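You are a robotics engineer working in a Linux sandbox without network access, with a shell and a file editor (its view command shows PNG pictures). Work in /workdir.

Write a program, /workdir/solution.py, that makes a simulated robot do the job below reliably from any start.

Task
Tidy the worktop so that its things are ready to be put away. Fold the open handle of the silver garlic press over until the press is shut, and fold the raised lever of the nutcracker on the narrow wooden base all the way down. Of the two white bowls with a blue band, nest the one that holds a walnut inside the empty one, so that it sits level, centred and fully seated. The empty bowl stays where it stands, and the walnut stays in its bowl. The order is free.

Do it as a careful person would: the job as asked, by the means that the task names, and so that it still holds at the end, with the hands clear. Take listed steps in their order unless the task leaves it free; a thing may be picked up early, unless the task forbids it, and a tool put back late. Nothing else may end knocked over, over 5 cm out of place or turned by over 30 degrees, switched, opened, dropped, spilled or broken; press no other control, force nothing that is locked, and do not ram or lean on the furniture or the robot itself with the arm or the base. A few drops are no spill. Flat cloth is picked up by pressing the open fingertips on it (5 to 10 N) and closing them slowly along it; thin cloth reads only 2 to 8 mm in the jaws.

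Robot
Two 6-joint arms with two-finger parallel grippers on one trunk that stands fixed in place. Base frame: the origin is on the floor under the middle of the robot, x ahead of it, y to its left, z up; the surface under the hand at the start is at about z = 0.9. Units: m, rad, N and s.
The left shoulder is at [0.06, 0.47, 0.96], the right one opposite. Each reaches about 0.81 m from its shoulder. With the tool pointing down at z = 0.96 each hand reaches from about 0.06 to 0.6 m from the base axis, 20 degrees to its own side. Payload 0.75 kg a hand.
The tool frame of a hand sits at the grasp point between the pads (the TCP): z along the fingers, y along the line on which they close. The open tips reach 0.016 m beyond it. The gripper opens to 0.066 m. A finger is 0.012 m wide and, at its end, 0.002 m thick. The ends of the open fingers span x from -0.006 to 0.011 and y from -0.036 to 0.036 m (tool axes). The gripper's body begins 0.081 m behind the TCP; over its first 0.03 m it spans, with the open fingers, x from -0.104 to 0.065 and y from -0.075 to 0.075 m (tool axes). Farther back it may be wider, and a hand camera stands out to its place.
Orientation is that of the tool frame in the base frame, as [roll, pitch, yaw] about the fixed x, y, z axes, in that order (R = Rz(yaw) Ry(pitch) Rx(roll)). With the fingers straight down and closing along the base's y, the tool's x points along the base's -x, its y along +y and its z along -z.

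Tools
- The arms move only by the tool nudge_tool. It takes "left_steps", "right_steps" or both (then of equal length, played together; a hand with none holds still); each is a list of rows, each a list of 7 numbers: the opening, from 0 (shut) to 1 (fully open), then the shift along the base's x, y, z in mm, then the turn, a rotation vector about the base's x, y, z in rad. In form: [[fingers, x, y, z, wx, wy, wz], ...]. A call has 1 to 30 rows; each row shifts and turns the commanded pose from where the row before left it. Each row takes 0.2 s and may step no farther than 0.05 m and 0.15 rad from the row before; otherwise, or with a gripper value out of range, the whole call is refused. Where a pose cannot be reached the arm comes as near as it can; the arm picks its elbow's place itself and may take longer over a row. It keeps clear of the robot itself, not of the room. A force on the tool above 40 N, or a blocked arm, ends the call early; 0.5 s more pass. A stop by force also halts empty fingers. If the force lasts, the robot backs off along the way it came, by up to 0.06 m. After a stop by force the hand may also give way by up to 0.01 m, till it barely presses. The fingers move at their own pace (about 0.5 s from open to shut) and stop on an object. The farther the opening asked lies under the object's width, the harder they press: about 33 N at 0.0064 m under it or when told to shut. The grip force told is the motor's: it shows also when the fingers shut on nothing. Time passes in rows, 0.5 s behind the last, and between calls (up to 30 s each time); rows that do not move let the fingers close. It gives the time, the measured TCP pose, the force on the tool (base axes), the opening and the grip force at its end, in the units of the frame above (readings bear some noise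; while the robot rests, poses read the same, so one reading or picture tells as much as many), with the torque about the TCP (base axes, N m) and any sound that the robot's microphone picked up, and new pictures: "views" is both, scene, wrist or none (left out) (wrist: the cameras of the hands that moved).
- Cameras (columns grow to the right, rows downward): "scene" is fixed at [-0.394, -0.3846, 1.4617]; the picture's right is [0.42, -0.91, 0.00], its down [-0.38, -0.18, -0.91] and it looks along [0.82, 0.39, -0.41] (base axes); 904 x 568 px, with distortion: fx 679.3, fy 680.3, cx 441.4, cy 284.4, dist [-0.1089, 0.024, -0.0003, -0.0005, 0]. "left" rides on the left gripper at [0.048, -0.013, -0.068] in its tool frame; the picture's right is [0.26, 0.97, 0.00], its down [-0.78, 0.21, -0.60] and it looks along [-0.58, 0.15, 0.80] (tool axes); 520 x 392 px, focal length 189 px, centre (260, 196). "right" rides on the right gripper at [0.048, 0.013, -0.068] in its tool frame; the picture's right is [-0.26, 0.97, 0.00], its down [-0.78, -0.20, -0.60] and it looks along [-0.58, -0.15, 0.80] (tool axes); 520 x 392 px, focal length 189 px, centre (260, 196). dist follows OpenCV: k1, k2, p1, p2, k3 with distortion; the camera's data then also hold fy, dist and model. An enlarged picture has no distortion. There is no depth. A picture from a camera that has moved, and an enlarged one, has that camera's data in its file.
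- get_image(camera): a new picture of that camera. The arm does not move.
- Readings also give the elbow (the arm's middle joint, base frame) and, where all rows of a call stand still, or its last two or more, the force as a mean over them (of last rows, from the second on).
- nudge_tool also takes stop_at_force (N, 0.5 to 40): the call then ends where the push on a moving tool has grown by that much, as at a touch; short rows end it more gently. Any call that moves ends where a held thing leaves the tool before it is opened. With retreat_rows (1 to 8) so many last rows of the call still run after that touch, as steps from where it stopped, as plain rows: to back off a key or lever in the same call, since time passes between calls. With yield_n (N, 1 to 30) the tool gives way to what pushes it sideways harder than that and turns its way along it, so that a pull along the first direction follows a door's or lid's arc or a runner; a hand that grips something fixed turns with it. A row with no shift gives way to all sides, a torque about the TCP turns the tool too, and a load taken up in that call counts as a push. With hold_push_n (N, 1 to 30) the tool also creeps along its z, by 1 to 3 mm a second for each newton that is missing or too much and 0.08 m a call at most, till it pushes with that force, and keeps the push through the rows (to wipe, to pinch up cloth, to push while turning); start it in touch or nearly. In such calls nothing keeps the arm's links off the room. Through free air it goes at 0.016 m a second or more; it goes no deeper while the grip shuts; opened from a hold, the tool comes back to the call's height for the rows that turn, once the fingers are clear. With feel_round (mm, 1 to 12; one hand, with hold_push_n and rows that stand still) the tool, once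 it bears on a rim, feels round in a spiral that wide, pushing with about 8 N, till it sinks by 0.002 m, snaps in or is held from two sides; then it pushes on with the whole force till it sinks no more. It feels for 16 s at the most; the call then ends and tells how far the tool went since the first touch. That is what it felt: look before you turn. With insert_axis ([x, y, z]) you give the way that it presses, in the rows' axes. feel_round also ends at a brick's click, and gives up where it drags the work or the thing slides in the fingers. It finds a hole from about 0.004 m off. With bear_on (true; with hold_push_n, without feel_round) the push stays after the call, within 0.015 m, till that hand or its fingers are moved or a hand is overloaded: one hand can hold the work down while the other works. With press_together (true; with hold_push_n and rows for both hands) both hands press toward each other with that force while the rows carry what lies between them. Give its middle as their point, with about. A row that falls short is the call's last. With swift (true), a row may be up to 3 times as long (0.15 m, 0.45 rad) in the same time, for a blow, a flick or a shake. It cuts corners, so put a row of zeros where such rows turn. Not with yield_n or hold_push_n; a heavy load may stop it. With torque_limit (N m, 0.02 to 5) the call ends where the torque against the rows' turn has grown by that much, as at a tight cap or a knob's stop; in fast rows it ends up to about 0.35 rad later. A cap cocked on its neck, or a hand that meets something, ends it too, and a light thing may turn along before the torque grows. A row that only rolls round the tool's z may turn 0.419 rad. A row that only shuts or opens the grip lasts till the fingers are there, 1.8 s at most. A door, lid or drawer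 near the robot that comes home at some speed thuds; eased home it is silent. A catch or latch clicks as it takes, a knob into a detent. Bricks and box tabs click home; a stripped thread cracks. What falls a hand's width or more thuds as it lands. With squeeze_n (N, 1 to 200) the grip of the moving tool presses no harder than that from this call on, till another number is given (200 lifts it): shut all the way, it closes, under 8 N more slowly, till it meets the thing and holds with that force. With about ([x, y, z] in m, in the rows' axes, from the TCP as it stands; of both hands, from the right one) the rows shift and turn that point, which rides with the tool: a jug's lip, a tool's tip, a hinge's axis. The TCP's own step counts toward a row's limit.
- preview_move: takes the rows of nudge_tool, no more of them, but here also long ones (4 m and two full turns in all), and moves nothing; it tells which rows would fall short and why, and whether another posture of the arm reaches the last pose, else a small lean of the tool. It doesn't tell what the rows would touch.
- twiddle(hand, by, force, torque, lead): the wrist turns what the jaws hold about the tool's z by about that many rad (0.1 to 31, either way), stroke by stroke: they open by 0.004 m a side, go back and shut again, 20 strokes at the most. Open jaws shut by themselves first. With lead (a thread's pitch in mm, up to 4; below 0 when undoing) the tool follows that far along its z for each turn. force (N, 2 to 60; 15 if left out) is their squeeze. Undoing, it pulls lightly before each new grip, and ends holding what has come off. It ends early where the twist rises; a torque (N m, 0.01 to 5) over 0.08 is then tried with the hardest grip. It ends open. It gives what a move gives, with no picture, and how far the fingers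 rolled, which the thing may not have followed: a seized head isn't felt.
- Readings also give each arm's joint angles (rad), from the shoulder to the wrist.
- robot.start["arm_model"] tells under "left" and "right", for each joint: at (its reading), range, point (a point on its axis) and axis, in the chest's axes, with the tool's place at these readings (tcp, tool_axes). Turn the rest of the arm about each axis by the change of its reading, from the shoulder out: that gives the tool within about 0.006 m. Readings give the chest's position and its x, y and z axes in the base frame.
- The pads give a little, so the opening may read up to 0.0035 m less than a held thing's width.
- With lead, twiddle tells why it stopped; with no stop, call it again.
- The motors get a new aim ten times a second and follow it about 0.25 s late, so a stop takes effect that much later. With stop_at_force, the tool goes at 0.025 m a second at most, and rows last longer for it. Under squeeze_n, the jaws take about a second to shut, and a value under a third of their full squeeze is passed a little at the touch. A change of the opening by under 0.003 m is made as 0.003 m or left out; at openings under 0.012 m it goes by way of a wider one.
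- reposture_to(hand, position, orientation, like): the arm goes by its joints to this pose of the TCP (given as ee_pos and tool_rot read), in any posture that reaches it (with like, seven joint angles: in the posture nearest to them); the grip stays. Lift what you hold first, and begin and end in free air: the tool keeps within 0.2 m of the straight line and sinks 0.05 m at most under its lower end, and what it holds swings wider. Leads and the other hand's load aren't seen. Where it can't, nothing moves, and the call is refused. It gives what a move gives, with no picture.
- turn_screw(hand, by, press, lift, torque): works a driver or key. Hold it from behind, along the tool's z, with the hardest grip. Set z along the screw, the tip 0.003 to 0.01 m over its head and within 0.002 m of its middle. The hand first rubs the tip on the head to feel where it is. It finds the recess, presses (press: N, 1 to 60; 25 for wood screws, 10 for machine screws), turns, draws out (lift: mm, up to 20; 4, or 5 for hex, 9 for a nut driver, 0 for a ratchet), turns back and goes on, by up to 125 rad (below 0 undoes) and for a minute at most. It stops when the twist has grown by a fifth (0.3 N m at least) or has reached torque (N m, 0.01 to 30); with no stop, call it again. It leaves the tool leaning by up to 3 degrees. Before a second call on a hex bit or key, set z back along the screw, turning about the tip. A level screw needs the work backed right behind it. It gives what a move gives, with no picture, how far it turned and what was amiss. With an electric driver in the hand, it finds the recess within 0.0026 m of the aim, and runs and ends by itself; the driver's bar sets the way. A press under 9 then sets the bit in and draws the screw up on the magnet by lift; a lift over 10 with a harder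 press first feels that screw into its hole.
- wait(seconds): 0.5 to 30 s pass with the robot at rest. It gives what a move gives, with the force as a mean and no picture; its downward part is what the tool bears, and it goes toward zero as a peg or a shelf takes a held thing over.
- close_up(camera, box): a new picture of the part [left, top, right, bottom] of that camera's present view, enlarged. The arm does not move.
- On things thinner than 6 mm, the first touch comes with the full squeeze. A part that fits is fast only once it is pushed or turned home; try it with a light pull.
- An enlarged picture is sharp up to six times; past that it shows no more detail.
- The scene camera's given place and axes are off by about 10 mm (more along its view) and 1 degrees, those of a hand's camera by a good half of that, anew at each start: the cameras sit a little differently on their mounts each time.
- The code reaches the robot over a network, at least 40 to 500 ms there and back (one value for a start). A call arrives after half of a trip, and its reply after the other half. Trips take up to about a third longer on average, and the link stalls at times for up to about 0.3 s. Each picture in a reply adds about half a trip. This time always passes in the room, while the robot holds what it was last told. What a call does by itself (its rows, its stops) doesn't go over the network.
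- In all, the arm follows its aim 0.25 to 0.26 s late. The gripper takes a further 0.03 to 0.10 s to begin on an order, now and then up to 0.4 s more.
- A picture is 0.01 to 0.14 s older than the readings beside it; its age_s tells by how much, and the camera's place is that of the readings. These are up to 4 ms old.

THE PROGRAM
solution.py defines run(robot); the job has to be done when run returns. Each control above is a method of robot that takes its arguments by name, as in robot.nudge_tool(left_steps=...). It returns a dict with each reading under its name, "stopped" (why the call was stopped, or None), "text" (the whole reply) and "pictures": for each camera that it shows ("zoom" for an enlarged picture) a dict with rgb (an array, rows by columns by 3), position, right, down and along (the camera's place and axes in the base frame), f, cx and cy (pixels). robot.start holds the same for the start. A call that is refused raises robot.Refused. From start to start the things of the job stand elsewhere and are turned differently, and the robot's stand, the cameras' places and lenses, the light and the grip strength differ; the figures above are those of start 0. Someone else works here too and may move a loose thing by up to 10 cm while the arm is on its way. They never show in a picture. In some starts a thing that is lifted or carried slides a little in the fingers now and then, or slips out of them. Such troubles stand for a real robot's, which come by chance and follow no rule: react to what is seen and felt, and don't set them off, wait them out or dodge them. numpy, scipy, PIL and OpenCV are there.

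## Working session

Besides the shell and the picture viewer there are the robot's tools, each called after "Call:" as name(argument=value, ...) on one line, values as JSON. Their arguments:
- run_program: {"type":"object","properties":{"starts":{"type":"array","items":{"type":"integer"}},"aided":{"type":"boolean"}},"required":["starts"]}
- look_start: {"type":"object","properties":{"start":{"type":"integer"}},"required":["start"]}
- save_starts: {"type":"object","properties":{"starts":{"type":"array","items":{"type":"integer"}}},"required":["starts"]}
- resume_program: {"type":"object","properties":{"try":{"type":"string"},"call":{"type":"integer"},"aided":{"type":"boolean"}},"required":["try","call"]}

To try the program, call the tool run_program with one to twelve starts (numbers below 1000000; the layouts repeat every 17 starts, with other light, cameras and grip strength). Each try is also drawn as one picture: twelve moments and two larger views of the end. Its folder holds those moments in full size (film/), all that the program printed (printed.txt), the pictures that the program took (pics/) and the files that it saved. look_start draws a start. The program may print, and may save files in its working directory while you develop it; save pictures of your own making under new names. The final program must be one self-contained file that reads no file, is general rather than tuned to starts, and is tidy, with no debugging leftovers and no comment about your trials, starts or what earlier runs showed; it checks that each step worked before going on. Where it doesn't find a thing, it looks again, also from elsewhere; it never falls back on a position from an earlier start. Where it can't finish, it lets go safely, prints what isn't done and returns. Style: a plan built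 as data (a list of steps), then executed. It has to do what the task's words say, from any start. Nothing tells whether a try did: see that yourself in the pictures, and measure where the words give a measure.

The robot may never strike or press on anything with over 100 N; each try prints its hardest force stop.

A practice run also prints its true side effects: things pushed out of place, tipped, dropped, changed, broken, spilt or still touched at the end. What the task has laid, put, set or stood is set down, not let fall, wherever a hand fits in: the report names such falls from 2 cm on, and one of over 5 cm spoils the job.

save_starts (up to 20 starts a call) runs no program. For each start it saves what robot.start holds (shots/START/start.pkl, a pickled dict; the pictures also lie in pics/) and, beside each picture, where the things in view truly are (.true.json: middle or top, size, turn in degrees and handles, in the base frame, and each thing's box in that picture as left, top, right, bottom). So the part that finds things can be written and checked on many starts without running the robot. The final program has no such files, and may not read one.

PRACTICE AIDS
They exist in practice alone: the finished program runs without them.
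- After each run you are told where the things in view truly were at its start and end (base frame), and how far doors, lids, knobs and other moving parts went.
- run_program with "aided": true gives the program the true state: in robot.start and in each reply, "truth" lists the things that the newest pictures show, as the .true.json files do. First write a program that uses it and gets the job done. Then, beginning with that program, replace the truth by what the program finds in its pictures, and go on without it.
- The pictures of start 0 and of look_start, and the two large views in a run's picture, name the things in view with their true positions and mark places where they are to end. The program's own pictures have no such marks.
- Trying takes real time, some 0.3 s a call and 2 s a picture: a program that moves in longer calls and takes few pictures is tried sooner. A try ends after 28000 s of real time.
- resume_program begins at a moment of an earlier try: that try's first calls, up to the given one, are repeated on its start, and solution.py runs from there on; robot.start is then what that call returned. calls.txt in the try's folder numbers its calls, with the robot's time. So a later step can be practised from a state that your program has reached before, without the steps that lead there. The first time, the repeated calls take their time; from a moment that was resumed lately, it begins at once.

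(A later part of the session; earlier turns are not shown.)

```bash
cd /workdir && ls -la . dev && wc -l dev/*.py
```

```text
.:
total 11636
drwxr-xr-x  7 agent agent    4096 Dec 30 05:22 .
drwxr-xr-x 22 root  root     4096 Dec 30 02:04 ..
drwxr-xr-x  3 agent agent    4096 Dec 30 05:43 dev
-rw-r--r--  1 agent agent  155401 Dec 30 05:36 m.png
-rw-r--r--  1 agent agent 5432964 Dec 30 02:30 m0.png
-rw-r--r--  1 agent agent 1570052 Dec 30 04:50 m1.png
-rw-r--r--  1 agent agent 4712412 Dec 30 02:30 m2.png
drwxr-xr-x  2 agent agent    4096 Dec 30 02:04 pics
drwxr-xr-x 30 agent agent    4096 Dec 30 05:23 runs
drwxr-xr-x 19 agent agent    4096 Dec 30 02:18 shots
-rw-r--r--  1 agent agent     903 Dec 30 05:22 solution.py
drwxr-xr-x  3 agent agent    4096 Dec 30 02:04 start0

dev:
total 3620
drwxr-xr-x 3 agent agent    4096 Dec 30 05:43 .
drwxr-xr-x 7 agent agent    4096 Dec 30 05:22 ..
drwxr-xr-x 2 agent agent    4096 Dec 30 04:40 __pycache__
-rw-r--r-- 1 agent agent    1887 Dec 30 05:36 c1.py
-rw-r--r-- 1 agent agent     864 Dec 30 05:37 c2.py
-rw-r--r-- 1 agent agent    3424 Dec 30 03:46 collect.py
-rw-r--r-- 1 agent agent    1027 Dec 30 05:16 driver.py
-rw-r--r-- 1 agent agent    1624 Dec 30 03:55 ds.py
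-rw-r--r-- 1 agent agent     580 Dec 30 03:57 f1.py
-rw-r--r-- 1 agent agent    1426 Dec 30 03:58 f2.py
-rw-r--r-- 1 agent agent     658 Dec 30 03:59 f3.py
-rw-r--r-- 1 agent agent    1484 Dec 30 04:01 f4.py
-rw-r--r-- 1 agent agent     278 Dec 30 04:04 f5.py
-rw-r--r-- 1 agent agent    2843 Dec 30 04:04 f6.py
-rw-r--r-- 1 agent agent     665 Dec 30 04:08 g1.py
-rw-r--r-- 1 agent agent     896 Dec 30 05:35 lag.py
-rw-r--r-- 1 agent agent    3970 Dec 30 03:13 lib.py
-rw-r--r-- 1 agent agent     692 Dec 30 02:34 mont.py
-rw-r--r-- 1 agent agent    1651 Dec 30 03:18 mount.py
-rw-r--r-- 1 agent agent   14375 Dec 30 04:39 old_p4.py
-rw-r--r-- 1 agent agent     778 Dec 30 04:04 ov.py
-rw-r--r-- 1 agent agent   23568 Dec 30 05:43 p1_core.py
-rw-r--r-- 1 agent agent   13669 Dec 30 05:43 p2_see.py
-rw-r--r-- 1 agent agent    6519 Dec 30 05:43 p3_move.py
-rw-r--r-- 1 agent agent   23351 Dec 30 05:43 p4_job.py
-rw-r--r-- 1 agent agent    1684 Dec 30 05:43 plans.py
-rw-r--r-- 1 agent agent 3489599 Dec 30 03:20 sfm.pkl
-rw-r--r-- 1 agent agent    2875 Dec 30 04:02 states.pkl
-rw-r--r-- 1 agent agent    1778 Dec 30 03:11 t1.py
-rw-r--r-- 1 agent agent     958 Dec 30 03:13 t2.py
-rw-r--r-- 1 agent agent    3148 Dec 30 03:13 t3.py
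-rw-r--r-- 1 agent agent    3481 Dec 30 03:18 t4.py
-rw-r--r-- 1 agent agent    2037 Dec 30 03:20 t5.py
-rw-r--r-- 1 agent agent    1146 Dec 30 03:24 t6.py
-rw-r--r-- 1 agent agent    1000 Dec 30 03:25 t7.py
-rw-r--r-- 1 agent agent    1529 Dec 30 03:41 t8.py
-rw-r--r-- 1 agent agent    2126 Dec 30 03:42 t9.py
    37 dev/c1.py
    13 dev/c2.py
    50 dev/collect.py
    24 dev/driver.py
    26 dev/ds.py
    13 dev/f1.py
    21 dev/f2.py
    12 dev/f3.py
    24 dev/f4.py
     6 dev/f5.py
    41 dev/f6.py
     7 dev/g1.py
    15 dev/lag.py
    72 dev/lib.py
    12 dev/mont.py
    26 dev/mount.py
   310 dev/old_p4.py
    15 dev/ov.py
   490 dev/p1_core.py
   268 dev/p2_see.py
   128 dev/p3_move.py
   490 dev/p4_job.py
    23 dev/plans.py
    27 dev/t1.py
    18 dev/t2.py
    52 dev/t3.py
    49 dev/t4.py
    29 dev/t5.py
    22 dev/t6.py
    21 dev/t7.py
    23 dev/t8.py
    38 dev/t9.py
  2402 total
```

```bash
cd /workdir && cat dev/p1_core.py
```

```text
"""Tidy the worktop: fold the nutcracker's lever, shut the garlic press, nest the bowls.

The arms' readings are some degrees off and the cameras sit loosely on their mounts, so each
hand camera is first placed against its own fingers, and each arm's joint offsets are found
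from the grain of the worktop. The things are then found by their shapes in the pictures.
"""
from collections import namedtuple
from functools import cached_property, partial

import cv2
import numpy as np
from scipy.optimize import least_squares
from scipy.spatial import ConvexHull
from scipy.spatial.transform import Rotation

TOP = 0.9                       # height of the worktop
FULL_OPENING = 0.066
UP = np.array([0.0, 0.0, 1.0])

LOGGER = [print]  # build: drop
def log(*words): LOGGER[0](*words)  # build: drop
DUMP = []  # build: drop


class Setback(Exception):
    """A step did not go as it should; the message tells what was seen or felt."""


# ---------------------------------------------------------------- geometry

def unit(v):
    v = np.asarray(v, float)
    return v / np.linalg.norm(v, axis=-1, keepdims=True)


def heading(angle):
    """Level unit vector(s) at this angle from the base's x."""
    angle = np.asarray(angle, float)
    return np.stack([np.cos(angle), np.sin(angle), np.zeros_like(angle)], -1)


def turn(vector):
    """Rotation matrices of rotation vectors."""
    vector = np.array(vector, float)
    matrices = Rotation.from_rotvec(vector.reshape(-1, 3)).as_matrix()
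    return matrices.reshape(*vector.shape, 3)


def pose(place=(0, 0, 0), axes=np.eye(3)):
    """4 x 4 poses from places and rotation matrices."""
    place, axes = np.asarray(place, float), np.asarray(axes, float)
    result = np.zeros(np.broadcast_shapes(place.shape[:-1], axes.shape[:-2]) + (4, 4))
    result[..., :3, :3], result[..., :3, 3], result[..., 3, 3] = axes, place, 1
    return result


def tool_pose(place, along, closing):
    """The tool at a place, its fingers pointing `along` and closing along `closing`."""
    z = unit(along)
    y = unit(closing - z * np.sum(z * closing, -1, keepdims=True))
    y, z = np.broadcast_arrays(y, z)
    return pose(place, np.stack([np.cross(y, z), y, z], -1))


def shifted(poses, shift):
    return pose(poses[..., :3, 3] + shift, poses[..., :3, :3])


def carry(poses, points):
    """Points (n x 3) given in the poses' own axes, in the base frame."""
    return np.asarray(points, float) @ np.swapaxes(poses[..., :3, :3], -1, -2) + poses[..., None, :3, 3]


def step_between(start, end):
    """Shift and rotation vector, in base axes, that lead from one pose to another."""
    rotation = Rotation.from_matrix(end[:3, :3] @ start[:3, :3].T)
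    return end[:3, 3] - start[:3, 3], rotation.as_rotvec()


def stepped(start, shift, rotation):
    return pose(start[:3, 3] + shift, turn(rotation) @ start[:3, :3])


def ramp(value, zero, one):
    return np.clip((value - zero) / (one - zero), 0, 1)


# ---------------------------------------------------------------- pictures

def sample(image, pixels):
    """The image's values at sub-pixel places."""
    flat = np.clip(pixels.reshape(-1, 2), -1e4, 1e4).astype(np.float32)
    grid = np.pad(flat, ((0, -len(flat) % 1024), (0, 0))).reshape(-1, 1024, 2)
    values = cv2.remap(image, grid, None, cv2.INTER_LINEAR, borderMode=cv2.BORDER_REPLICATE)
    return values.reshape(-1, *image.shape[2:])[:len(flat)].reshape(pixels.shape[:-1] + image.shape[2:])


def stated_pose(picture):
    axes = np.column_stack([picture["right"], picture["down"], picture["along"]])
    return pose(picture["position"], Rotation.from_matrix(axes).as_matrix())


class View:
    """A picture with its camera's pose; `hidden` holds solids that may stand before the scene."""

    def __init__(self, picture, camera, hidden=()):
        self.picture, self.rgb, self.camera, self.hidden = picture, picture["rgb"], camera, hidden
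        self.focal = np.array([picture["f"], picture.get("fy", picture["f"])], float)
        self.centre = np.array([picture["cx"], picture["cy"]], float)
        self.radial = np.array(picture.get("dist", [0, 0]), float)[:2]
        self.size = np.array(self.rgb.shape[1::-1])

    @property
    def origin(self):
        return self.camera[:3, 3]

    def depth(self, points):
        return (points - self.origin) @ self.camera[:3, 2]

    def project(self, points):
        local = (points - self.origin) @ self.camera[:3, :3]
        flat = local[..., :2] / np.maximum(local[..., 2:], 1e-3)
        if self.radial.any():
            square = np.minimum(np.sum(flat ** 2, -1, keepdims=True), 1.5)
            flat = flat * (1 + self.radial[0] * square + self.radial[1] * square ** 2)
        return flat * self.focal + self.centre

    def shows(self, points):
        return (sample(self.open_area, self.project(points)) > 0.99) & (self.depth(points) > 0.02)

    @cached_property
    def open_area(self):
        area = np.zeros(self.rgb.shape[:2], np.float32)
        area[2:-2, 2:-2] = 1
        for solid in self.hidden:
            ahead = solid[self.depth(solid) > 0.004]
            if len(ahead) > 2:
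                outline = cv2.convexHull(np.clip(self.project(ahead), -8000, 8000).astype(np.int32))
                cv2.fillConvexPoly(area, outline, 0)
        return area

    @cached_property
    def grey(self):
        return self.rgb.astype(np.float32).mean(2)

    @cached_property
    def materials(self):
        """For each material, how much each pixel looks like it. The speckled worktop gives the neutral colour."""
        across, down = np.gradient(np.log(self.grey + 12))
        a, b, c = (cv2.GaussianBlur(v, (0, 0), 1.3) for v in (across ** 2, across * down, down ** 2))
        rough = np.sqrt(np.maximum((a + c) / 2 - np.hypot((a - c) / 2, b), 0)) * self.open_area
        rough /= np.percentile(rough[self.open_area > 0], 80)
        colour = cv2.GaussianBlur(self.rgb.astype(np.float32), (0, 0), 0.6) / self.rgb[rough > 1].mean(0)
        light = colour.mean(2)
        warm = (colour[..., 0] - colour[..., 2]) / (3 * light + 0.3)
        neutral = ramp(np.abs(warm + 0.05), 0.15, 0.07)
        wood = ramp(warm, 0.02, 0.1) * ramp(warm, 0.32, 0.24) * ramp(light, 0.4, 1.1)
        plain = ramp(rough, 0.5, 0.2)
        maps = dict(blue=ramp(warm, -0.08, -0.25), wood=wood, plain_wood=plain * wood, dark=ramp(light, 1.3, 0.2),
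                    pale=neutral * ramp(np.sqrt(light), 0.8, 1.7), plain_pale=plain * neutral * ramp(light, 0.6, 1.1),
                    plain=plain, brown=ramp(warm, 0.04, 0.1))
        return {name: image.astype(np.float32) for name, image in maps.items()}


# ---------------------------------------------------------------- arms

def finger_solids(width):
    """Points, in tool axes, that enclose each finger."""
    sections = [(0.018, -0.004, 0.009, 0.005), (-0.025, -0.018, 0.019, 0.02),
                (-0.045, -0.025, 0.027, 0.036), (-0.085, -0.03, 0.034, 0.045)]
    z, back, front, thick = np.array(sections).T
    levels = np.linspace(z[0], z[-1], 22)
    back, front, thick = (np.interp(-levels, -z, v) for v in (back, front, thick))
    points = np.array([(x, width / 2 + y, level)
                       for level, b, f, t in zip(levels, back, front, thick)
                       for x in np.linspace(b, f, 4) for y in (-0.001, t)])
    return [points, points * [1, -1, 1]]


class Arm:
    """One arm: its kinematics, its calibration and its moves. Poses are true ones unless named read."""

    JOINTS = [0, 1, 3, 4, 5, 6]
    ROW_SHIFT, ROW_TURN = 0.045, 0.14
    SLACK = np.array([0.003, 0.018, 0.008, 0.006, 0.006, 0.008])    # how far friction lets each joint trail

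    def __init__(self, robot, side):
        self.robot, self.side, self.reply = robot, side, robot.start
        model = robot.start["arm_model"][side]
        chest = np.array(robot.start["chest position"])
        self.at = np.array(model["at"])[self.JOINTS]
        self.limits = np.array(model["range"])[self.JOINTS]
        self.points = np.array(model["point"])[self.JOINTS] + chest
        self.axes = unit(np.array(model["axis"])[self.JOINTS])
        self.home = pose(model["tcp"] + chest,
                         Rotation.from_matrix(np.transpose(model["tool_axes"])).as_matrix())
        self.shoulder, elbow, wrist = self.points[[1, 2, 4]]
        self.upper, self.fore, self.hand = np.linalg.norm(
            [elbow - self.shoulder, wrist - elbow, self.home[:3, 3] - wrist], axis=1)
        senses = [UP, (0, -1, 0), (0, 1, 0), wrist - elbow, (0, 1, 0), self.home[:3, 2]]
        self.signs = np.sign(np.sum(self.axes * senses, 1))
        self.home_angles = self._link_angles(self.home)[0]
        self.command = self.read_pose
        self.lead = np.zeros(6)         # how far each joint's command has gone into that slack
        self.opening, self.stops = 1.0, 0
        self.stated_mount = np.linalg.inv(self.read_pose) @ stated_pose(robot.start["pictures"][side])
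        self.placed_mount = self.stated_mount
        self.errors = np.zeros(12)      # joint offsets, shift of the whole arm, turn of the camera

    # readings

    @property
    def joints(self):
        return np.array(self.reply[self.side + "_joint angles"])[self.JOINTS]

    @property
    def width(self):
        return self.reply[self.side + "_grip_width"]

    @property
    def read_pose(self):
        return pose(self.reply[self.side + "_ee_pos"],
                    Rotation.from_euler("xyz", self.reply[self.side + "_tool_rot"]).as_matrix())

    @property
    def pose(self):
        return self.correction(self.joints) @ self.read_pose

    # kinematics

    def forward(self, joints):
        rotations = turn(self.axes * (joints - self.at)[..., None])
        links = pose(self.points - (rotations @ self.points[..., None])[..., 0], rotations)
        result = self.home
        for k in reversed(range(6)):
            result = links[..., k, :, :] @ result
        return result

    def _link_angles(self, poses):
        x, y, z, place = np.moveaxis(poses[..., :3, :], -1, 0)
        wrist = place - self.hand * z - self.shoulder
        span = np.linalg.norm(wrist, axis=-1)
        bend = np.arccos(np.clip((span ** 2 - self.upper ** 2 - self.fore ** 2)
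                                 / (2 * self.upper * self.fore), -1, 1))
        swing = np.arctan2(wrist[..., 1], wrist[..., 0])
        rise = np.arcsin(wrist[..., 2] / span) + np.arctan2(self.fore * np.sin(bend),
                                                            self.upper + self.fore * np.cos(bend))
        ahead = heading(swing) * np.cos(rise - bend)[..., None] + UP * np.sin(rise - bend)[..., None]
        left = heading(swing + np.pi / 2)
        above = np.cross(ahead, left)
        roll = np.arctan2(np.sum(left * z, -1), -np.sum(above * z, -1))
        pitch = np.arccos(np.clip(np.sum(ahead * z, -1), -1, 1))
        twist = np.arctan2(np.sum(ahead * y, -1), -np.sum(ahead * x, -1))
        return np.stack([swing, rise, bend, roll, pitch, twist], -1), span

    def inverse(self, poses):
        return self.at + self.signs * (self._link_angles(poses)[0] - self.home_angles)

    def forearm(self, poses):
        """The places of the elbow and the wrist."""
        swing, rise = np.moveaxis(self._link_angles(poses)[0][..., :2, None], -2, 0)
        upper = heading(swing[..., 0]) * np.cos(rise) + UP * np.sin(rise)
        return self.shoulder + self.upper * upper, poses[..., :3, 3] - self.hand * poses[..., :3, 2]

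    def ease(self, poses):
        """How well poses suit the arm: 1 with room to spare, below 0 where it cannot take them."""
        poses = shifted(poses, -self.errors[6:9])
        angles, span = self._link_angles(poses)
        joints = self.inverse(poses) - self.errors[:6]
        to_limit = np.minimum(joints - self.limits[:, 0], self.limits[:, 1] - joints)
        return np.minimum.reduce([
            (self.upper + self.fore - 0.008 - span) / 0.07, (span - 0.2) / 0.08,
            (angles[..., 4] - 0.25) / 0.3, (np.delete(to_limit, 2, -1).min(-1) - 0.08) / 0.3,
            np.ones_like(span)])

    def correction(self, joints, errors=None):
        """What turns the read pose at these joint angles into the true one."""
        errors = self.errors if errors is None else errors
        return pose(errors[6:9]) @ self.forward(joints + errors[:6]) @ np.linalg.inv(self.forward(joints))

    def as_read(self, target):
        joints = self.inverse(shifted(target, -self.errors[6:9])) - self.errors[:6]
        return np.linalg.inv(self.correction(joints)) @ target

    # the hand's camera

    def mount(self, errors=None):
        """The camera's pose in tool axes. Its turn is about the fingertips, against which it was placed."""
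        rotation = turn((self.errors if errors is None else errors)[9:])
        tips = np.array([0, 0, 0.012])
        return pose(tips - rotation @ tips, rotation) @ self.placed_mount

    def read_pose_of(self, picture):
        return stated_pose(picture) @ np.linalg.inv(self.stated_mount)

    def view(self, picture, joints=None, hidden=()):
        tool = self.correction(self.joints if joints is None else joints) @ self.read_pose_of(picture)
        return View(picture, tool @ self.mount(), [*(carry(tool, f) for f in finger_solids(self.width)), *hidden])

    def own_view(self):
        """What the camera has in sight with the fingers open, in tool axes."""
        return View(self.robot.start["pictures"][self.side], self.mount(), finger_solids(FULL_OPENING))

    # moves

    def _play(self, rows):
        for first in range(0, len(rows), 30):
            chunk = rows[first:first + 30]
            self.reply = self.robot.nudge_tool(**{self.side + "_steps": chunk})
            if self.reply["stopped"]:
                self.command, self.lead = self.read_pose, np.zeros(6)
                raise Setback(self.reply["stopped"])
            for row in chunk:
                self.command = stepped(self.command, np.array(row[1:4]) / 1000, row[4:])

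    def _command(self, commands, pace):
        rows, last = [], self.command
        for command in commands:
            shift, rotation = step_between(last, command)
            count = int(np.ceil(max(np.linalg.norm(shift) / (self.ROW_SHIFT * pace),
                                    np.linalg.norm(rotation) / (self.ROW_TURN * pace), 1)))
            rows += [[self.opening, *(1000 * shift / count).tolist(), *(rotation / count).tolist()]] * count
            self.lead = np.clip(self.lead + self.inverse(command) - self.inverse(last), -self.SLACK, self.SLACK)
            last = command
        self._play(rows + [[self.opening, 0, 0, 0, 0, 0, 0]])

    def follow(self, path):
        """Go briskly through these poses in free air."""
        self._command([self.as_read(target) for target in path], 0.8)

    def track(self, path):
        """Go through closely spaced poses one by one, each from where the tool has got to."""
        for target in path:
            joints = self.inverse(target)
            wanted = joints - self.inverse(self.pose)
            slack = np.clip(self.SLACK * np.sign(wanted) - self.lead, -4 * np.abs(wanted), 4 * np.abs(wanted))
            self.nudge(*step_between(self.pose, self.forward(joints + slack)))

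    def nudge(self, shift, rotation=(0, 0, 0)):
        """One slow step. Friction alone can read as a high force in a stretched arm, so a lone stop is let pass."""
        try:
            self._command([stepped(self.command, shift, rotation)], 0.25)
            self.stops = max(self.stops - 0.5, 0)
        except Setback as setback:
            self.stops += 1
            if "force" not in str(setback) or self.stops > 3:
                self.stops = 0
                raise

    def settle(self, target, within):
        """Take up what the soft joints leave between the tool and its target."""
        for _ in range(4):
            shift, rotation = step_between(self.pose, target)
            if np.linalg.norm(shift) > within or np.linalg.norm(rotation) > 10 * within:
                self.track([target])

    def grip(self, width):
        self.opening = float(min(width / FULL_OPENING, 1))
        self._play([[self.opening, 0, 0, 0, 0, 0, 0]])


# ---------------------------------------------------------------- calibration

def finger_outline(width):
    """Points on the fingers' outlines as the hand's camera sees them, their directions, and points inside."""
    edges = [((0.0074, 0.0036, 0.016), (0.0177, 0.0196, -0.029), 22),
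             ((-0.0019, 0, 0.016), (-0.0206, 0.0049, -0.039), 28),
             ((-0.0019, 0, 0.016), (0.0074, 0, 0.016), 8)]
    aside = np.array([0, width / 2, 0])
    points = np.vstack([np.linspace(a, b, n + 2)[1:-1] for a, b, n in edges]) + aside
    directions = np.vstack([np.tile(unit(np.subtract(b, a)), (n, 1)) for a, b, n in edges])
    inside = np.tile(aside + [0.002, 0.004, -0.004], (len(points), 1))
    return [np.vstack([v, v * [1, -1, 1]]) for v in (points, directions, inside)]


def edge_normals(view, points, directions, inside):
    """Pixels of edge points, and unit normals there that point away from the inside."""
    pixels = view.project(points)
    along = view.project(points + 1e-4 * directions) - pixels
    normals = unit(along[:, ::-1] * [1, -1] + 1e-12)
    outward = np.sum((pixels - view.project(inside)) * normals, 1)
    return pixels, normals * np.where(outward < 0, -1, 1)[:, None]


def place_hand_camera(arm, pictures):
    """Find the camera's true place on its mount from the open fingers, which stand still in its pictures."""
    view = View(pictures[0], arm.stated_mount)
    greys = np.array([View(p, None).grey for p in pictures])
    logs = np.log(greys / np.median(greys, (1, 2), keepdims=True) + 0.1)
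    grain = np.array([np.abs(cv2.GaussianBlur(g, (0, 0), 0.7) - cv2.GaussianBlur(g, (0, 0), 1.6)) for g in logs])
    background = np.sort(logs, 0)[len(logs) // 2:].mean(0)
    points, directions, inside = finger_outline(FULL_OPENING)
    normals = edge_normals(view, points, directions, inside)[1]
    across, along = np.arange(-0.021, 0.022, 0.0015), np.arange(-0.03, 0.031, 0.0025)
    shifts = np.stack(np.meshgrid(across, across, along), -1).reshape(-1, 3) @ view.camera[:3, :3].T
    pixels = view.project(points - shifts[:, None])
    soft = cv2.GaussianBlur(background + 6 * np.median(grain, 0), (0, 0), 1.2)
    contrast = np.clip(sample(soft, pixels + 3 * normals) - sample(soft, pixels - 3 * normals), -0.7, 0.7)
    change = np.append(shifts[contrast.mean(1).argmax()], np.zeros(3))

    def seen_from(change):
        return View(pictures[0], stepped(arm.stated_mount, change[:3], change[3:]))

    for reach in (5, 3, 2):
        pixels, normals = edge_normals(seen_from(change), points, directions, inside)
        offsets = np.arange(-reach - 1, reach + 1.01, 0.25)
        profiles = sample(np.exp(background), pixels[:, None] + offsets[:, None] * normals[:, None])
        found = pixels + offsets[4:-4][(profiles[:, 8:] - profiles[:, :-8]).argmax(1), None] * normals
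        fit = least_squares(
            lambda c: np.append(np.sum((seen_from(c).project(points) - found) * normals, 1), c[3:] / 0.015),
            change, loss="soft_l1", f_scale=0.5, x_scale=[0.001] * 3 + [0.01] * 3)
        change = fit.x
    if np.mean(np.abs(fit.fun) < 1) < 0.7:
        raise Setback(f"the {arm.side} camera does not show its fingers clearly")
    arm.placed_mount = seen_from(change).camera


class GrainMap:
    """Finds the arms' errors by matching the worktop's grain between the hands' pictures."""

    SPREAD = np.array([0.02, 0.02, 0.02, 0.05, 0.05, 0.05, 0.003, 0.003, 0.006, 0.005, 0.005, 0.005])
    HALF = 220      # half the side, in mm, of the patch of worktop that a picture gives

    def __init__(self, arms):
        self.arms, self.shots, self.matches = arms, [], []
        self.detector, self.matcher = cv2.SIFT_create(1500), cv2.BFMatcher()

    def add(self, arm, picture, joints=None):
        """Take in a picture of a hand at rest; gives the number of earlier ones that it overlaps."""
        joints = arm.joints if joints is None else joints
        view = arm.view(picture, joints)
        corner = np.append(view.origin[:2] + 0.2 * view.camera[:2, 2] - self.HALF / 1000, TOP)
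        steps = np.arange(2 * self.HALF) / 1000
        patch = corner + np.stack([*np.meshgrid(steps, steps), np.zeros((len(steps),) * 2)], -1)
        usable = cv2.erode(view.shows(patch).astype(np.uint8), np.ones((7, 7)))
        keys, marks = self.detector.detectAndCompute(sample(view.grey, view.project(patch)).astype(np.uint8), usable)
        if len(keys) < 50:
            return 0
        places = corner + np.array([(*key.pt, 0) for key in keys]) / 1000
        shot = dict(arm=self.arms.index(arm), joints=joints, read=arm.read_pose_of(picture), marks=marks,
                    places=places, rays=unit(places - view.origin) @ view.camera[:3, :3])
        distances = [np.linalg.norm(old["places"].mean(0) - places.mean(0)) for old in self.shots]
        found = [self._match(shot, k) for k in np.argsort(distances)[:6]]
        found = [match for match in found if match is not None]
        self.shots.append(shot)
        self.matches += found
        return len(found)

    def _match(self, shot, index):
        old = self.shots[index]
        pairs = [(a.queryIdx, a.trainIdx) for a, b in self.matcher.knnMatch(shot["marks"], old["marks"], k=2)
                 if a.distance < 0.75 * b.distance]
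        here, there = np.array(pairs, int).reshape(-1, 2).T
        near = np.linalg.norm(shot["places"][here] - old["places"][there], axis=1) < 0.08
        here, there = here[near], there[near]
        if len(here) < 20:
            return None
        _, agree = cv2.findHomography(1000 * shot["places"][here, :2], 1000 * old["places"][there, :2],
                                      cv2.RANSAC, 1.5)
        good = np.flatnonzero(agree)
        if len(good) < 20:
            return None
        good = good[np.linspace(0, len(good) - 1, min(len(good), 40)).astype(int)]
        return (np.tile([len(self.shots), index], (len(good), 1)),
                np.stack([shot["rays"][here[good]], old["rays"][there[good]]], 1))

    def solve(self):
        """Set the arms' errors so that matched marks fall on the same spots of the worktop."""
        if not self.matches:
            return
        shots, rays = (np.concatenate(part) for part in zip(*self.matches))
        owner, joints, read = (np.array([s[key] for s in self.shots]) for key in ("arm", "joints", "read"))

        def misfit(scaled):
            cameras = np.empty_like(read)
            for k, (arm, errors) in enumerate(zip(self.arms, scaled.reshape(-1, 12) * self.SPREAD)):
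                own = owner == k
                if own.any():
                    cameras[own] = arm.correction(joints[own], errors) @ read[own] @ arm.mount(errors)
            origins = cameras[shots, :3, 3]
            directions = (cameras[shots, :3, :3] @ rays[..., None])[..., 0]
            lengths = (TOP - origins[..., 2:]) / directions[..., 2:]
            spots = (origins + lengths * directions)[..., :2]
            gaps = ((spots[:, 0] - spots[:, 1]) / lengths.mean(1) / 0.004).ravel()
            return np.concatenate([gaps / (1 + gaps ** 2) ** 0.25 / 3, scaled])

        start = np.concatenate([arm.errors / self.SPREAD for arm in self.arms])
        result = least_squares(misfit, start, max_nfev=20, ftol=1e-4).x.reshape(-1, 12) * self.SPREAD
        for arm, errors in zip(self.arms, result):
            arm.errors = errors
```

```bash
cd /workdir && cat dev/p2_see.py
```

```text
from p1_core import *  # build: drop


# ---------------------------------------------------------------- the things and their shapes

def grid(*values):
    """All combinations of these values, one flat array for each."""
    return [axis.ravel() for axis in np.meshgrid(*values, indexing="ij")]


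def lattice(*values):
    return np.column_stack(grid(*values))


def circle(radius, height, count):
    return radius * heading(np.arange(count) * 2 * np.pi / count) + height * UP


class Bar:
    """A part along x, with a rectangular cross-section whose corners are rounded by `rounding`."""

    def __init__(self, material, xs, half_width, zs, rounding):
        self.material, self.xs, self.half_width, self.zs = material, xs, half_width, zs
        angles = (np.arange(16) + 0.5) * np.pi / 8
        y = np.sign(np.cos(angles)) * (half_width - rounding) + rounding * np.cos(angles)
        z = np.mean(zs) + np.sign(np.sin(angles)) * (np.ptp(zs) / 2 - rounding) + rounding * np.sin(angles)
        self.hull = ConvexHull([(x, *section) for x in xs for section in zip(y, z)])

    def edges(self, eye):
        """The outline seen from `eye`: its material, points, their directions, and points just inside."""
        hull = self.hull
        facing = hull.equations @ np.append(eye, 1) > 0
        face, corner = np.nonzero(facing[:, None] & ~facing[hull.neighbors])
        starts, ends = (hull.points[hull.simplices[face, (corner + k) % 3]] for k in (1, 2))
        counts = np.round(np.linalg.norm(ends - starts, axis=1) / 0.004).astype(int)
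        points = np.vstack([np.linspace(a, b, n + 2)[1:-1] for a, b, n in zip(starts, ends, counts)])
        directions = np.repeat(unit(ends - starts), counts, 0)
        return [(self.material, points, directions, 0.98 * points + 0.02 * hull.points.mean(0))]

    def balls(self):
        radius = np.ptp(self.zs) / 2
        across = max(self.half_width - radius, 0)
        centres = lattice(np.linspace(self.xs[0] + radius, self.xs[1] - radius, int(np.ptp(self.xs) / 0.02) + 2),
                          np.linspace(-across, across, int(np.ceil(across / 0.012)) + 1), [np.mean(self.zs)])
        return np.column_stack([centres, np.full(len(centres), radius + 0.002)])


class Thing:
    """Something made of rigid parts. Its state is a few numbers, from which its frames follow."""

    state = None

    def balls(self, state=None):
        """Balls (centre and radius) that stand for the thing's bulk."""
        frames = self.frames(self.state if state is None else state)
        return np.vstack([np.column_stack([carry(frame, balls[:, :3]), balls[:, 3]])
                          for frame, parts in zip(frames, self.PARTS) for balls in (p.balls() for p in parts)])


class Hinged(Thing):
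    """A base on the worktop with a handle on a level hinge.

    The state is the hinge's x and y, the heading of the handle when it lies flat, and the handle's angle.
    """

    SPREAD = np.array([0.01, 0.01, 0.05, 0.1])
    YAWS = np.radians(np.arange(0, 360, 4))

    def frames(self, state):
        base = pose([state[0], state[1], TOP + self.HINGE_HEIGHT], turn(state[2] * UP))
        return base, base @ pose(axes=turn([0, -state[3], 0]))

    def guess(self, x, y, yaw, angle):
        return np.array([x, y, yaw, angle])

    def likely(self):
        """Headings and angles to try for a thing that may have been nudged."""
        return (self.state[2] + np.radians(np.arange(-32, 33, 4)),
                np.linspace(self.DOWN, self.RAISED, int((self.RAISED - self.DOWN) / 0.09) + 1))


class Nutcracker(Hinged):
    name = "nutcracker"
    HINGE_HEIGHT, RAISED, DOWN = 0.062, np.radians(80), np.radians(-7)
    FORK_RADII, FORK_WIDTH, LET_GO = (0.2, 0.175), 0.029, 0.05
    PARTS = ([Bar("wood", (-0.026, 0.233), 0.0555, (-0.061, -0.04), 0.003)],
             [Bar("dark", (0.02, 0.143), 0.006, (-0.005, 0.005), 0.001),
              Bar("wood", (0.143, 0.234), 0.0115, (-0.0115, 0.0115), 0.0115)])
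    MARKS = ([("plain_wood", 0.6, lattice([0.09, 0.13, 0.17, 0.22], [-0.045, 0.045], [-0.042])),
              ("plain_wood", -0.4, lattice([0.03, 0.09, 0.15, 0.21], [-0.08, 0.08], [-0.05])),
              ("plain_wood", -0.2, lattice([-0.05, 0.255], [-0.035, 0.035], [-0.05])),
              ("dark", 0.15, lattice([0.03, 0.05], [-0.012, 0.012], [-0.035]))],
             [("plain_wood", 0.15, lattice([0.16, 0.19, 0.22], [0], [0])),
              ("dark", 0.1, lattice([0.07, 0.1, 0.13], [0], [0]))])


class Press(Hinged):
    name = "garlic press"
    HINGE_HEIGHT, RAISED, DOWN = 0.031, np.radians(150), 0.0
    FORK_RADII, FORK_WIDTH, LET_GO = (0.13, 0.115), 0.022, 0.045
    PARTS = ([Bar("pale", (0.038, 0.165), 0.0084, (-0.027, -0.022), 0.002),
              Bar("pale", (0.004, 0.036), 0.016, (-0.008, -0.003), 0.002)],
             [Bar("pale", (0.002, 0.164), 0.0085, (-0.0022, 0.0025), 0.002)])
    MARKS = ([("plain_pale", 0.5, lattice(np.linspace(0.045, 0.155, 8), [0], [-0.023])),
              ("plain", -0.8, lattice(np.linspace(0.045, 0.155, 4), [-0.028, 0.028], [-0.025])),
              ("plain", -0.15, lattice([0.185], [0], [-0.025]))],
             [("plain_pale", 0.5, lattice(np.linspace(0.05, 0.15, 8), [0], [0.002])),
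              ("plain_pale", -0.5, lattice([0.05, 0.1, 0.15], [-0.026, 0.026], [0.002]))])


class BowlWall:
    """The wall of a bowl, in axes at the middle of its rim."""

    RADIUS, HEIGHT, LEAN = 0.07, 0.071, np.radians(13)
    NEST_RISE = 0.018                                   # from rim to rim when one is fully seated in the other
    HULL = np.vstack([circle(r, z, 16) for r, z in [(0.072, 0), (0.069, -0.016), (0.064, -0.035), (0.04, -0.071)]])
    RINGS = [(0.0692, -0.006), (0.0676, -0.0156)]       # the band's upper and lower edges: radius, height

    def edges(self, eye):
        outward = circle(1, 0, 72)
        tangents = np.cross(UP, outward)
        facing = np.sum(unit(eye - self.RADIUS * outward) * (outward * np.cos(self.LEAN) - UP * np.sin(self.LEAN)), 1)
        far, near = facing < -0.05, facing > 0.15
        rim = self.RADIUS * outward[far]
        upper, lower = (radius * outward[near] + height * UP for radius, height in self.RINGS)
        return [("pale", rim, tangents[far], 0.98 * rim), ("blue", upper, tangents[near], lower),
                ("blue", lower, tangents[near], upper)]

    def balls(self):
        return np.vstack([np.column_stack([circle(r, z, n), np.full(n, size)])
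                          for r, z, n, size in [(0.066, -0.005, 28, 0.006), (0.045, -0.033, 12, 0.019),
                                                (0.028, -0.061, 8, 0.01)]])


class Bowl(Thing):
    """The state is the middle of the rim and the bowl's tilt about the base's x and y."""

    SPREAD = np.array([0.01, 0.01, 0.005, 0.05, 0.05])
    YAWS = np.zeros(1)
    PARTS = ([BowlWall()],)
    MARKS = ([("plain_pale", 0.6, circle(0.058, -0.003, 12)), ("plain_pale", -0.6, circle(0.086, -0.003, 12)),
              ("blue", 1.5, circle(0.069, -0.01, 16)), ("blue", -1.5, circle(0.045, -0.01, 8))],)

    def __init__(self, name, rises):
        self.name, self.rises = name, rises

    def frames(self, state):
        return (pose(state[:3], turn([state[3], state[4], 0])),)

    def guess(self, x, y, yaw, rise):
        return np.array([x, y, TOP + BowlWall.HEIGHT + rise, 0, 0])

    def likely(self):
        return self.YAWS, self.rises

    def at(self, frame):
        """The state that goes with a frame."""
        return np.append(frame[:3, 3], np.cross(UP, frame[:3, 2])[:2])


# ---------------------------------------------------------------- finding things in pictures

def evidence(views, material, points):
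    """How much the points look like a material, as a mean over the views that show them."""
    total, weight = np.zeros(points.shape[:-1]), np.full(points.shape[:-1], 0.5)
    for view in views:
        pixels, depth = view.project(points), view.depth(points)
        share = sample(view.open_area, pixels) * (depth > 0.02) / np.maximum(depth, 0.2) ** 2
        total += share * sample(view.materials[material], pixels)
        weight += share
    return total / weight


def search(thing, views, low, high, yaws, settings):
    """Slide the thing's marks over a part of the worktop. Gives the best distinct states with their scores."""
    step, margin = 0.004, 68
    xs, ys = (np.arange(a - margin * step, b + margin * step, step) for a, b in zip(low, high))
    floor = np.stack(np.meshgrid(xs, ys, [0], indexing="ij"), -1)[:, :, 0].astype(np.float32)
    rows, columns = len(xs) - 2 * margin, len(ys) - 2 * margin
    layers, scores = {}, np.zeros((len(settings), len(yaws), rows, columns), np.float32)
    for score, setting in zip(scores, settings):
        for frame, marks in zip(thing.frames(thing.guess(0, 0, 0, setting)), thing.MARKS):
            for material, weight, points in marks:
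                for point in carry(frame, points):
                    key = material, round(point[2] / 0.005)
                    if key not in layers:
                        layers[key] = evidence(views, material, floor + point[2] * UP).astype(np.float32)
                    offsets = np.round(turn(np.outer(yaws, UP)) @ point / step).astype(int) + margin
                    for part, (i, j, _) in zip(score, offsets):
                        part += weight / len(points) * layers[key][i:i + rows, j:j + columns]
    found = []
    for _ in range(4):
        best = setting, yaw, i, j = np.unravel_index(scores.argmax(), scores.shape)
        found.append((scores[best], thing.guess(xs[i + margin], ys[j + margin], yaws[yaw], settings[setting])))
        scores[..., max(i - 15, 0):i + 16, max(j - 15, 0):j + 16] = -1
    return found


def find_edges(view, material, points, directions, inside, reach):
    """Look across each edge point, up to `reach` metres, for the place where the material ends."""
    pixels, normals = edge_normals(view, points, directions, inside)
    offsets = np.arange(-16, 16.1, 0.5)
    lines = pixels[:, None] + offsets[:, None] * normals[:, None]
    sideways = normals[:, None, ::-1] * [1, -1]
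    profiles = np.mean([sample(view.materials[material], lines + k * sideways) for k in (-2, -1, 0, 1, 2)], 0)
    steps = (sum(profiles[:, 4 - k:-4 - k] - profiles[:, 4 + k:len(offsets) - 4 + k] for k in (1, 2, 3, 4))) / 4
    limit = np.clip(reach * view.focal[0] / view.depth(points), 1.5, 13)[:, None]
    best = np.argmax(steps - (offsets[4:-4] / limit) ** 2 * 0.05 - (np.abs(offsets[4:-4]) > limit), 1)
    return pixels + offsets[4:-4][best, None] * normals, normals, steps[np.arange(len(best)), best]


def refine(thing, views, start, spread=None, reaches=(0.009, 0.006, 0.004, 0.003)):
    """Fit the thing's outline to the views. Gives the state and the share of the outline that is borne out."""
    spread = thing.SPREAD if spread is None else np.asarray(spread)
    state = np.array(start, float)
    for reach in reaches:
        seen, total = [], 0
        for view in views:
            for index, (frame, parts) in enumerate(zip(thing.frames(state), thing.PARTS)):
                eye = (view.origin - frame[:3, 3]) @ frame[:3, :3]
                for material, points, directions, inside in (e for part in parts for e in part.edges(eye)):
                    shown = view.shows(carry(frame, points)) if len(points) else []
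                    if np.any(shown):
                        found, normals, steps = find_edges(
                            view, material, carry(frame, points[shown]), directions[shown] @ frame[:3, :3].T,
                            carry(frame, inside[shown]), reach)
                        clear = steps > 0.1
                        seen.append((view, index, points[shown][clear], found[clear], normals[clear]))
                        total += len(clear)
        if total < 20:
            return state, 0.0

        def misfit(scaled):
            frames = thing.frames(start + scaled * spread)
            return np.concatenate([np.sum((view.project(carry(frames[index], points)) - found) * normals, 1)
                                   for view, index, points, found, normals in seen])

        def weighed(scaled):
            gaps = misfit(scaled)
            return np.append(gaps / np.sqrt(1 + gaps ** 2 / 2), scaled)

        scaled = least_squares(weighed, (state - start) / spread, max_nfev=12, ftol=1e-4).x
        state = start + scaled * spread
    return state, np.sum(np.abs(misfit(scaled)) < 1.5) / total


def recognise(thing, views, low, high, yaws, settings):
    """States at which the views bear out both the thing's marks and its outline, the best first."""
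    found = []
    for score, state in search(thing, views, low, high, yaws, settings):
        if score > 0.35:
            state, share = refine(thing, views, state)
            log(f"   {thing.name} score {score:.2f} share {share:.2f}", state)  # build: drop
            if share > 0.5:
                found.append((score + share, state))
    return [state for _, state in sorted(found, key=lambda entry: -entry[0])]


def holds_walnut(views, bowl):
    """Whether a good part of the bowl's bottom looks brown in one of the views."""
    spots = bowl[:3] + np.vstack([circle(radius, -0.045, 8) for radius in (0.006, 0.016, 0.026)])
    shares = []
    for view in views:
        at_rim = spots + (view.origin - spots) * 0.045 / (view.origin[2] - spots[:, 2:])
        seen = view.shows(spots) & (np.linalg.norm(at_rim - bowl[:3], axis=1) < 0.06)
        shares.append(np.mean(seen * sample(view.materials["brown"], view.project(spots))))
    log("   walnut", bowl[:3], max(shares))  # build: drop
    return max(shares) > 0.12
```

```bash
cd /workdir && cat dev/p3_move.py
```

```text
from p2_see import *  # build: drop


# ---------------------------------------------------------------- keeping clear

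HAND_BODY = [((-0.104, -0.075, -0.2), (0.065, 0.075, -0.081)), ((0.028, -0.035, -0.1), (0.07, 0.035, -0.06))]


def hand_boxes(width=FULL_OPENING):
    """Boxes, in tool axes, round the hand with its fingers this far open."""
    fingers = [(-0.008, 0.012, 0.008, -0.005, 0.016), (-0.018, 0.018, 0.02, -0.03, -0.005),
               (-0.03, 0.034, 0.04, -0.081, -0.03)]
    return HAND_BODY + [((back, -width / 2 - thick, low), (front, width / 2 + thick, high))
                        for back, front, thick, low, high in fingers]


def arm_balls(arm, poses):
    """Balls that stand for the hand and the forearm at these tool poses."""
    hand = carry(poses, [(0, 0, -0.005), (0, 0, -0.05), (-0.02, 0, -0.115), (-0.02, 0, -0.17)])
    centres = np.concatenate([hand, np.linspace(*arm.forearm(poses), 6, axis=-2)], -2).reshape(-1, 3)
    return np.column_stack([centres, np.resize([0.025, 0.06, 0.1, 0.09] + [0.05] * 6, len(centres))])


def hand_solids(arm):
    """Points, in the base frame, that enclose each part of a hand."""
    boxes = [lattice(*zip(low, high)) for low, high in HAND_BODY]
    return [carry(arm.pose, solid) for solid in finger_solids(arm.width) + boxes]


def clearance(arm, poses, balls, boxes=hand_boxes(), floor=TOP):
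    """For each tool pose, the least gap from the hand's boxes and the forearm to the balls and the floor."""
    low, high = np.array(boxes).transpose(1, 0, 2)
    upward = poses[..., None, 2, :3]
    gaps = poses[..., 2, 3] - floor + np.minimum(low * upward, high * upward).sum(-1).min(-1)
    if len(balls):
        local = (balls[:, :3] - poses[..., None, :3, 3]) @ poses[..., :3, :3]
        for box in zip(low, high):
            gaps = np.minimum(gaps, (np.linalg.norm(local - np.clip(local, *box), axis=-1) - balls[:, 3]).min(-1))
        elbow, wrist = (joint[..., None, :] for joint in arm.forearm(poses))
        share = np.clip(np.sum((balls[:, :3] - elbow) * (wrist - elbow), -1, keepdims=True) / arm.fore ** 2, 0, 1)
        apart = np.linalg.norm(balls[:, :3] - elbow - share * (wrist - elbow), axis=-1)
        gaps = np.minimum(gaps, (apart - balls[:, 3]).min(-1) - 0.06)
    return gaps


def travel(arm, target, balls):
    """Take the empty hand to a target, in an arch over what stands between."""
    start, end = arm.inverse(arm.pose), arm.inverse(target)
    shares = np.linspace(0, 1, 21)[:, None]
    ends = clearance(arm, np.array([arm.pose, target]), balls).min()
    ways = []
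    for lift in (0, 0.1, 0.2, 0.35, 0.5):
        joints = start + (end - start) * (ramp(shares, 0.15, 0.85) if lift else shares)
        joints[:, 1:2] += arm.signs[1] * lift * np.minimum(ramp(shares, 0, 0.3), ramp(shares, 1, 0.7))
        way = arm.forward(joints)
        wanted = np.minimum(ends - 0.004 + 0.4 * np.minimum(shares, 1 - shares)[:, 0], 0.06)
        ways.append((min((clearance(arm, way, balls) - wanted).min(), 0) - 0.01 * lift, way))
    way = max(ways, key=lambda entry: entry[0])[1]
    if clearance(arm, way, balls).min() < min(ends, 0.01) - 0.008:
        raise Setback(f"there is no clear way for the {arm.side} hand")
    arm.follow([*thinned(way[:-1]), target])


def thinned(way):
    """The poses of a way that lie a row's step apart, without its first."""
    kept = [way[0]]
    for target in way[1:]:
        shift, rotation = step_between(kept[-1], target)
        if np.linalg.norm(shift) > 0.02 or np.linalg.norm(rotation) > 0.06:
            kept.append(target)
    return kept[1:]


def blocked(eyes, points, balls):
    """For each eye, the share of the points that lie behind one of the balls."""
    sights = points - eyes[:, None]
    centres = balls[:, :3] - eyes[:, None]
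    along = unit(sights) @ np.swapaxes(centres, 1, 2)
    hit = np.sum(centres ** 2, -1)[:, None] - along ** 2 < balls[:, 3] ** 2
    return np.any(hit & (along > 0) & (along < np.linalg.norm(sights, axis=-1, keepdims=True)), -1).mean(1)


def viewpoints(arm, points, balls, sights, screens):
    """Tool poses that show these points well past the screens, from about one of these directions, with merits."""
    centre = (points.min(0) + points.max(0)) / 2
    swing, dip, roll, aim, distance = grid(
        np.radians(np.arange(-90, 91, 22.5)), np.radians([25, 40, 55, 70]), np.radians([-60, -30, 0, 30, 60]),
        np.radians([5, 15, 25]), [0.2, 0.25, 0.3, 0.37])
    bearing = np.arctan2(*(centre - arm.shoulder)[1::-1]) + swing
    sight = heading(bearing) * np.cos(dip)[:, None] - UP * np.sin(dip)[:, None]
    closing = (turn(sight * roll[:, None]) @ heading(bearing + np.pi / 2)[..., None])[..., 0]
    poses = tool_pose(centre - sight * distance[:, None], sight, closing)
    poses = poses @ pose(axes=turn(np.outer(aim, [0, 1, 0]))) @ pose(-arm.mount()[:3, 3])
    ease = arm.ease(poses)
    keep = np.flatnonzero(ease > 0.1)
    keep = keep[clearance(arm, poses[keep], balls) > 0.05]
    poses = poses[keep]
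    if not len(poses):
        return poses, np.zeros(0)
    shown = arm.own_view().shows(carry(np.linalg.inv(poses), points)).mean(1)
    shown -= blocked((poses @ arm.mount())[:, :3, 3], points, screens)
    effort = np.abs(arm.inverse(poses) - arm.inverse(arm.home)).max(1)
    return poses, (2 * shown + (sight[keep] @ unit(sights).T).max(1) - 2 * distance[keep]
                   + 0.2 * ease[keep] - 0.1 * effort)


def best_way(arms, ways, penalty, gaps):
    """The arm and the index of the way that is best within reach and clear of things, or None.

    `gaps` gives, for an arm and some of the ways, each kind of clearance that matters.
    """
    best, merit = None, -5
    for arm in arms:
        jumps = np.abs(np.diff(arm.inverse(ways), axis=-2)).max((-1, -2))
        ease = np.minimum(arm.ease(ways).min(-1), 4 * (1 - jumps))
        order = np.argsort(penalty - ease)
        order = order[ease[order] > 0]
        for first in range(0, len(order), 50):
            some = order[first:first + 50]
            if ease[some[0]] - penalty[some[0]] <= merit:
                break
            free = np.array(gaps(arm, ways[some]))
            merits = ease[some] - penalty[some] - 25 * np.maximum(0.025 - free, 0).sum(0) - 10 * (free.min(0) < 0.005)
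            if merits.max() > merit:
                best, merit = (arm, some[merits.argmax()]), merits.max()
                INFO[:] = np.r_[ease[best[1]], free[:, merits.argmax()]],  # build: drop
    return best
INFO = []  # build: drop
```

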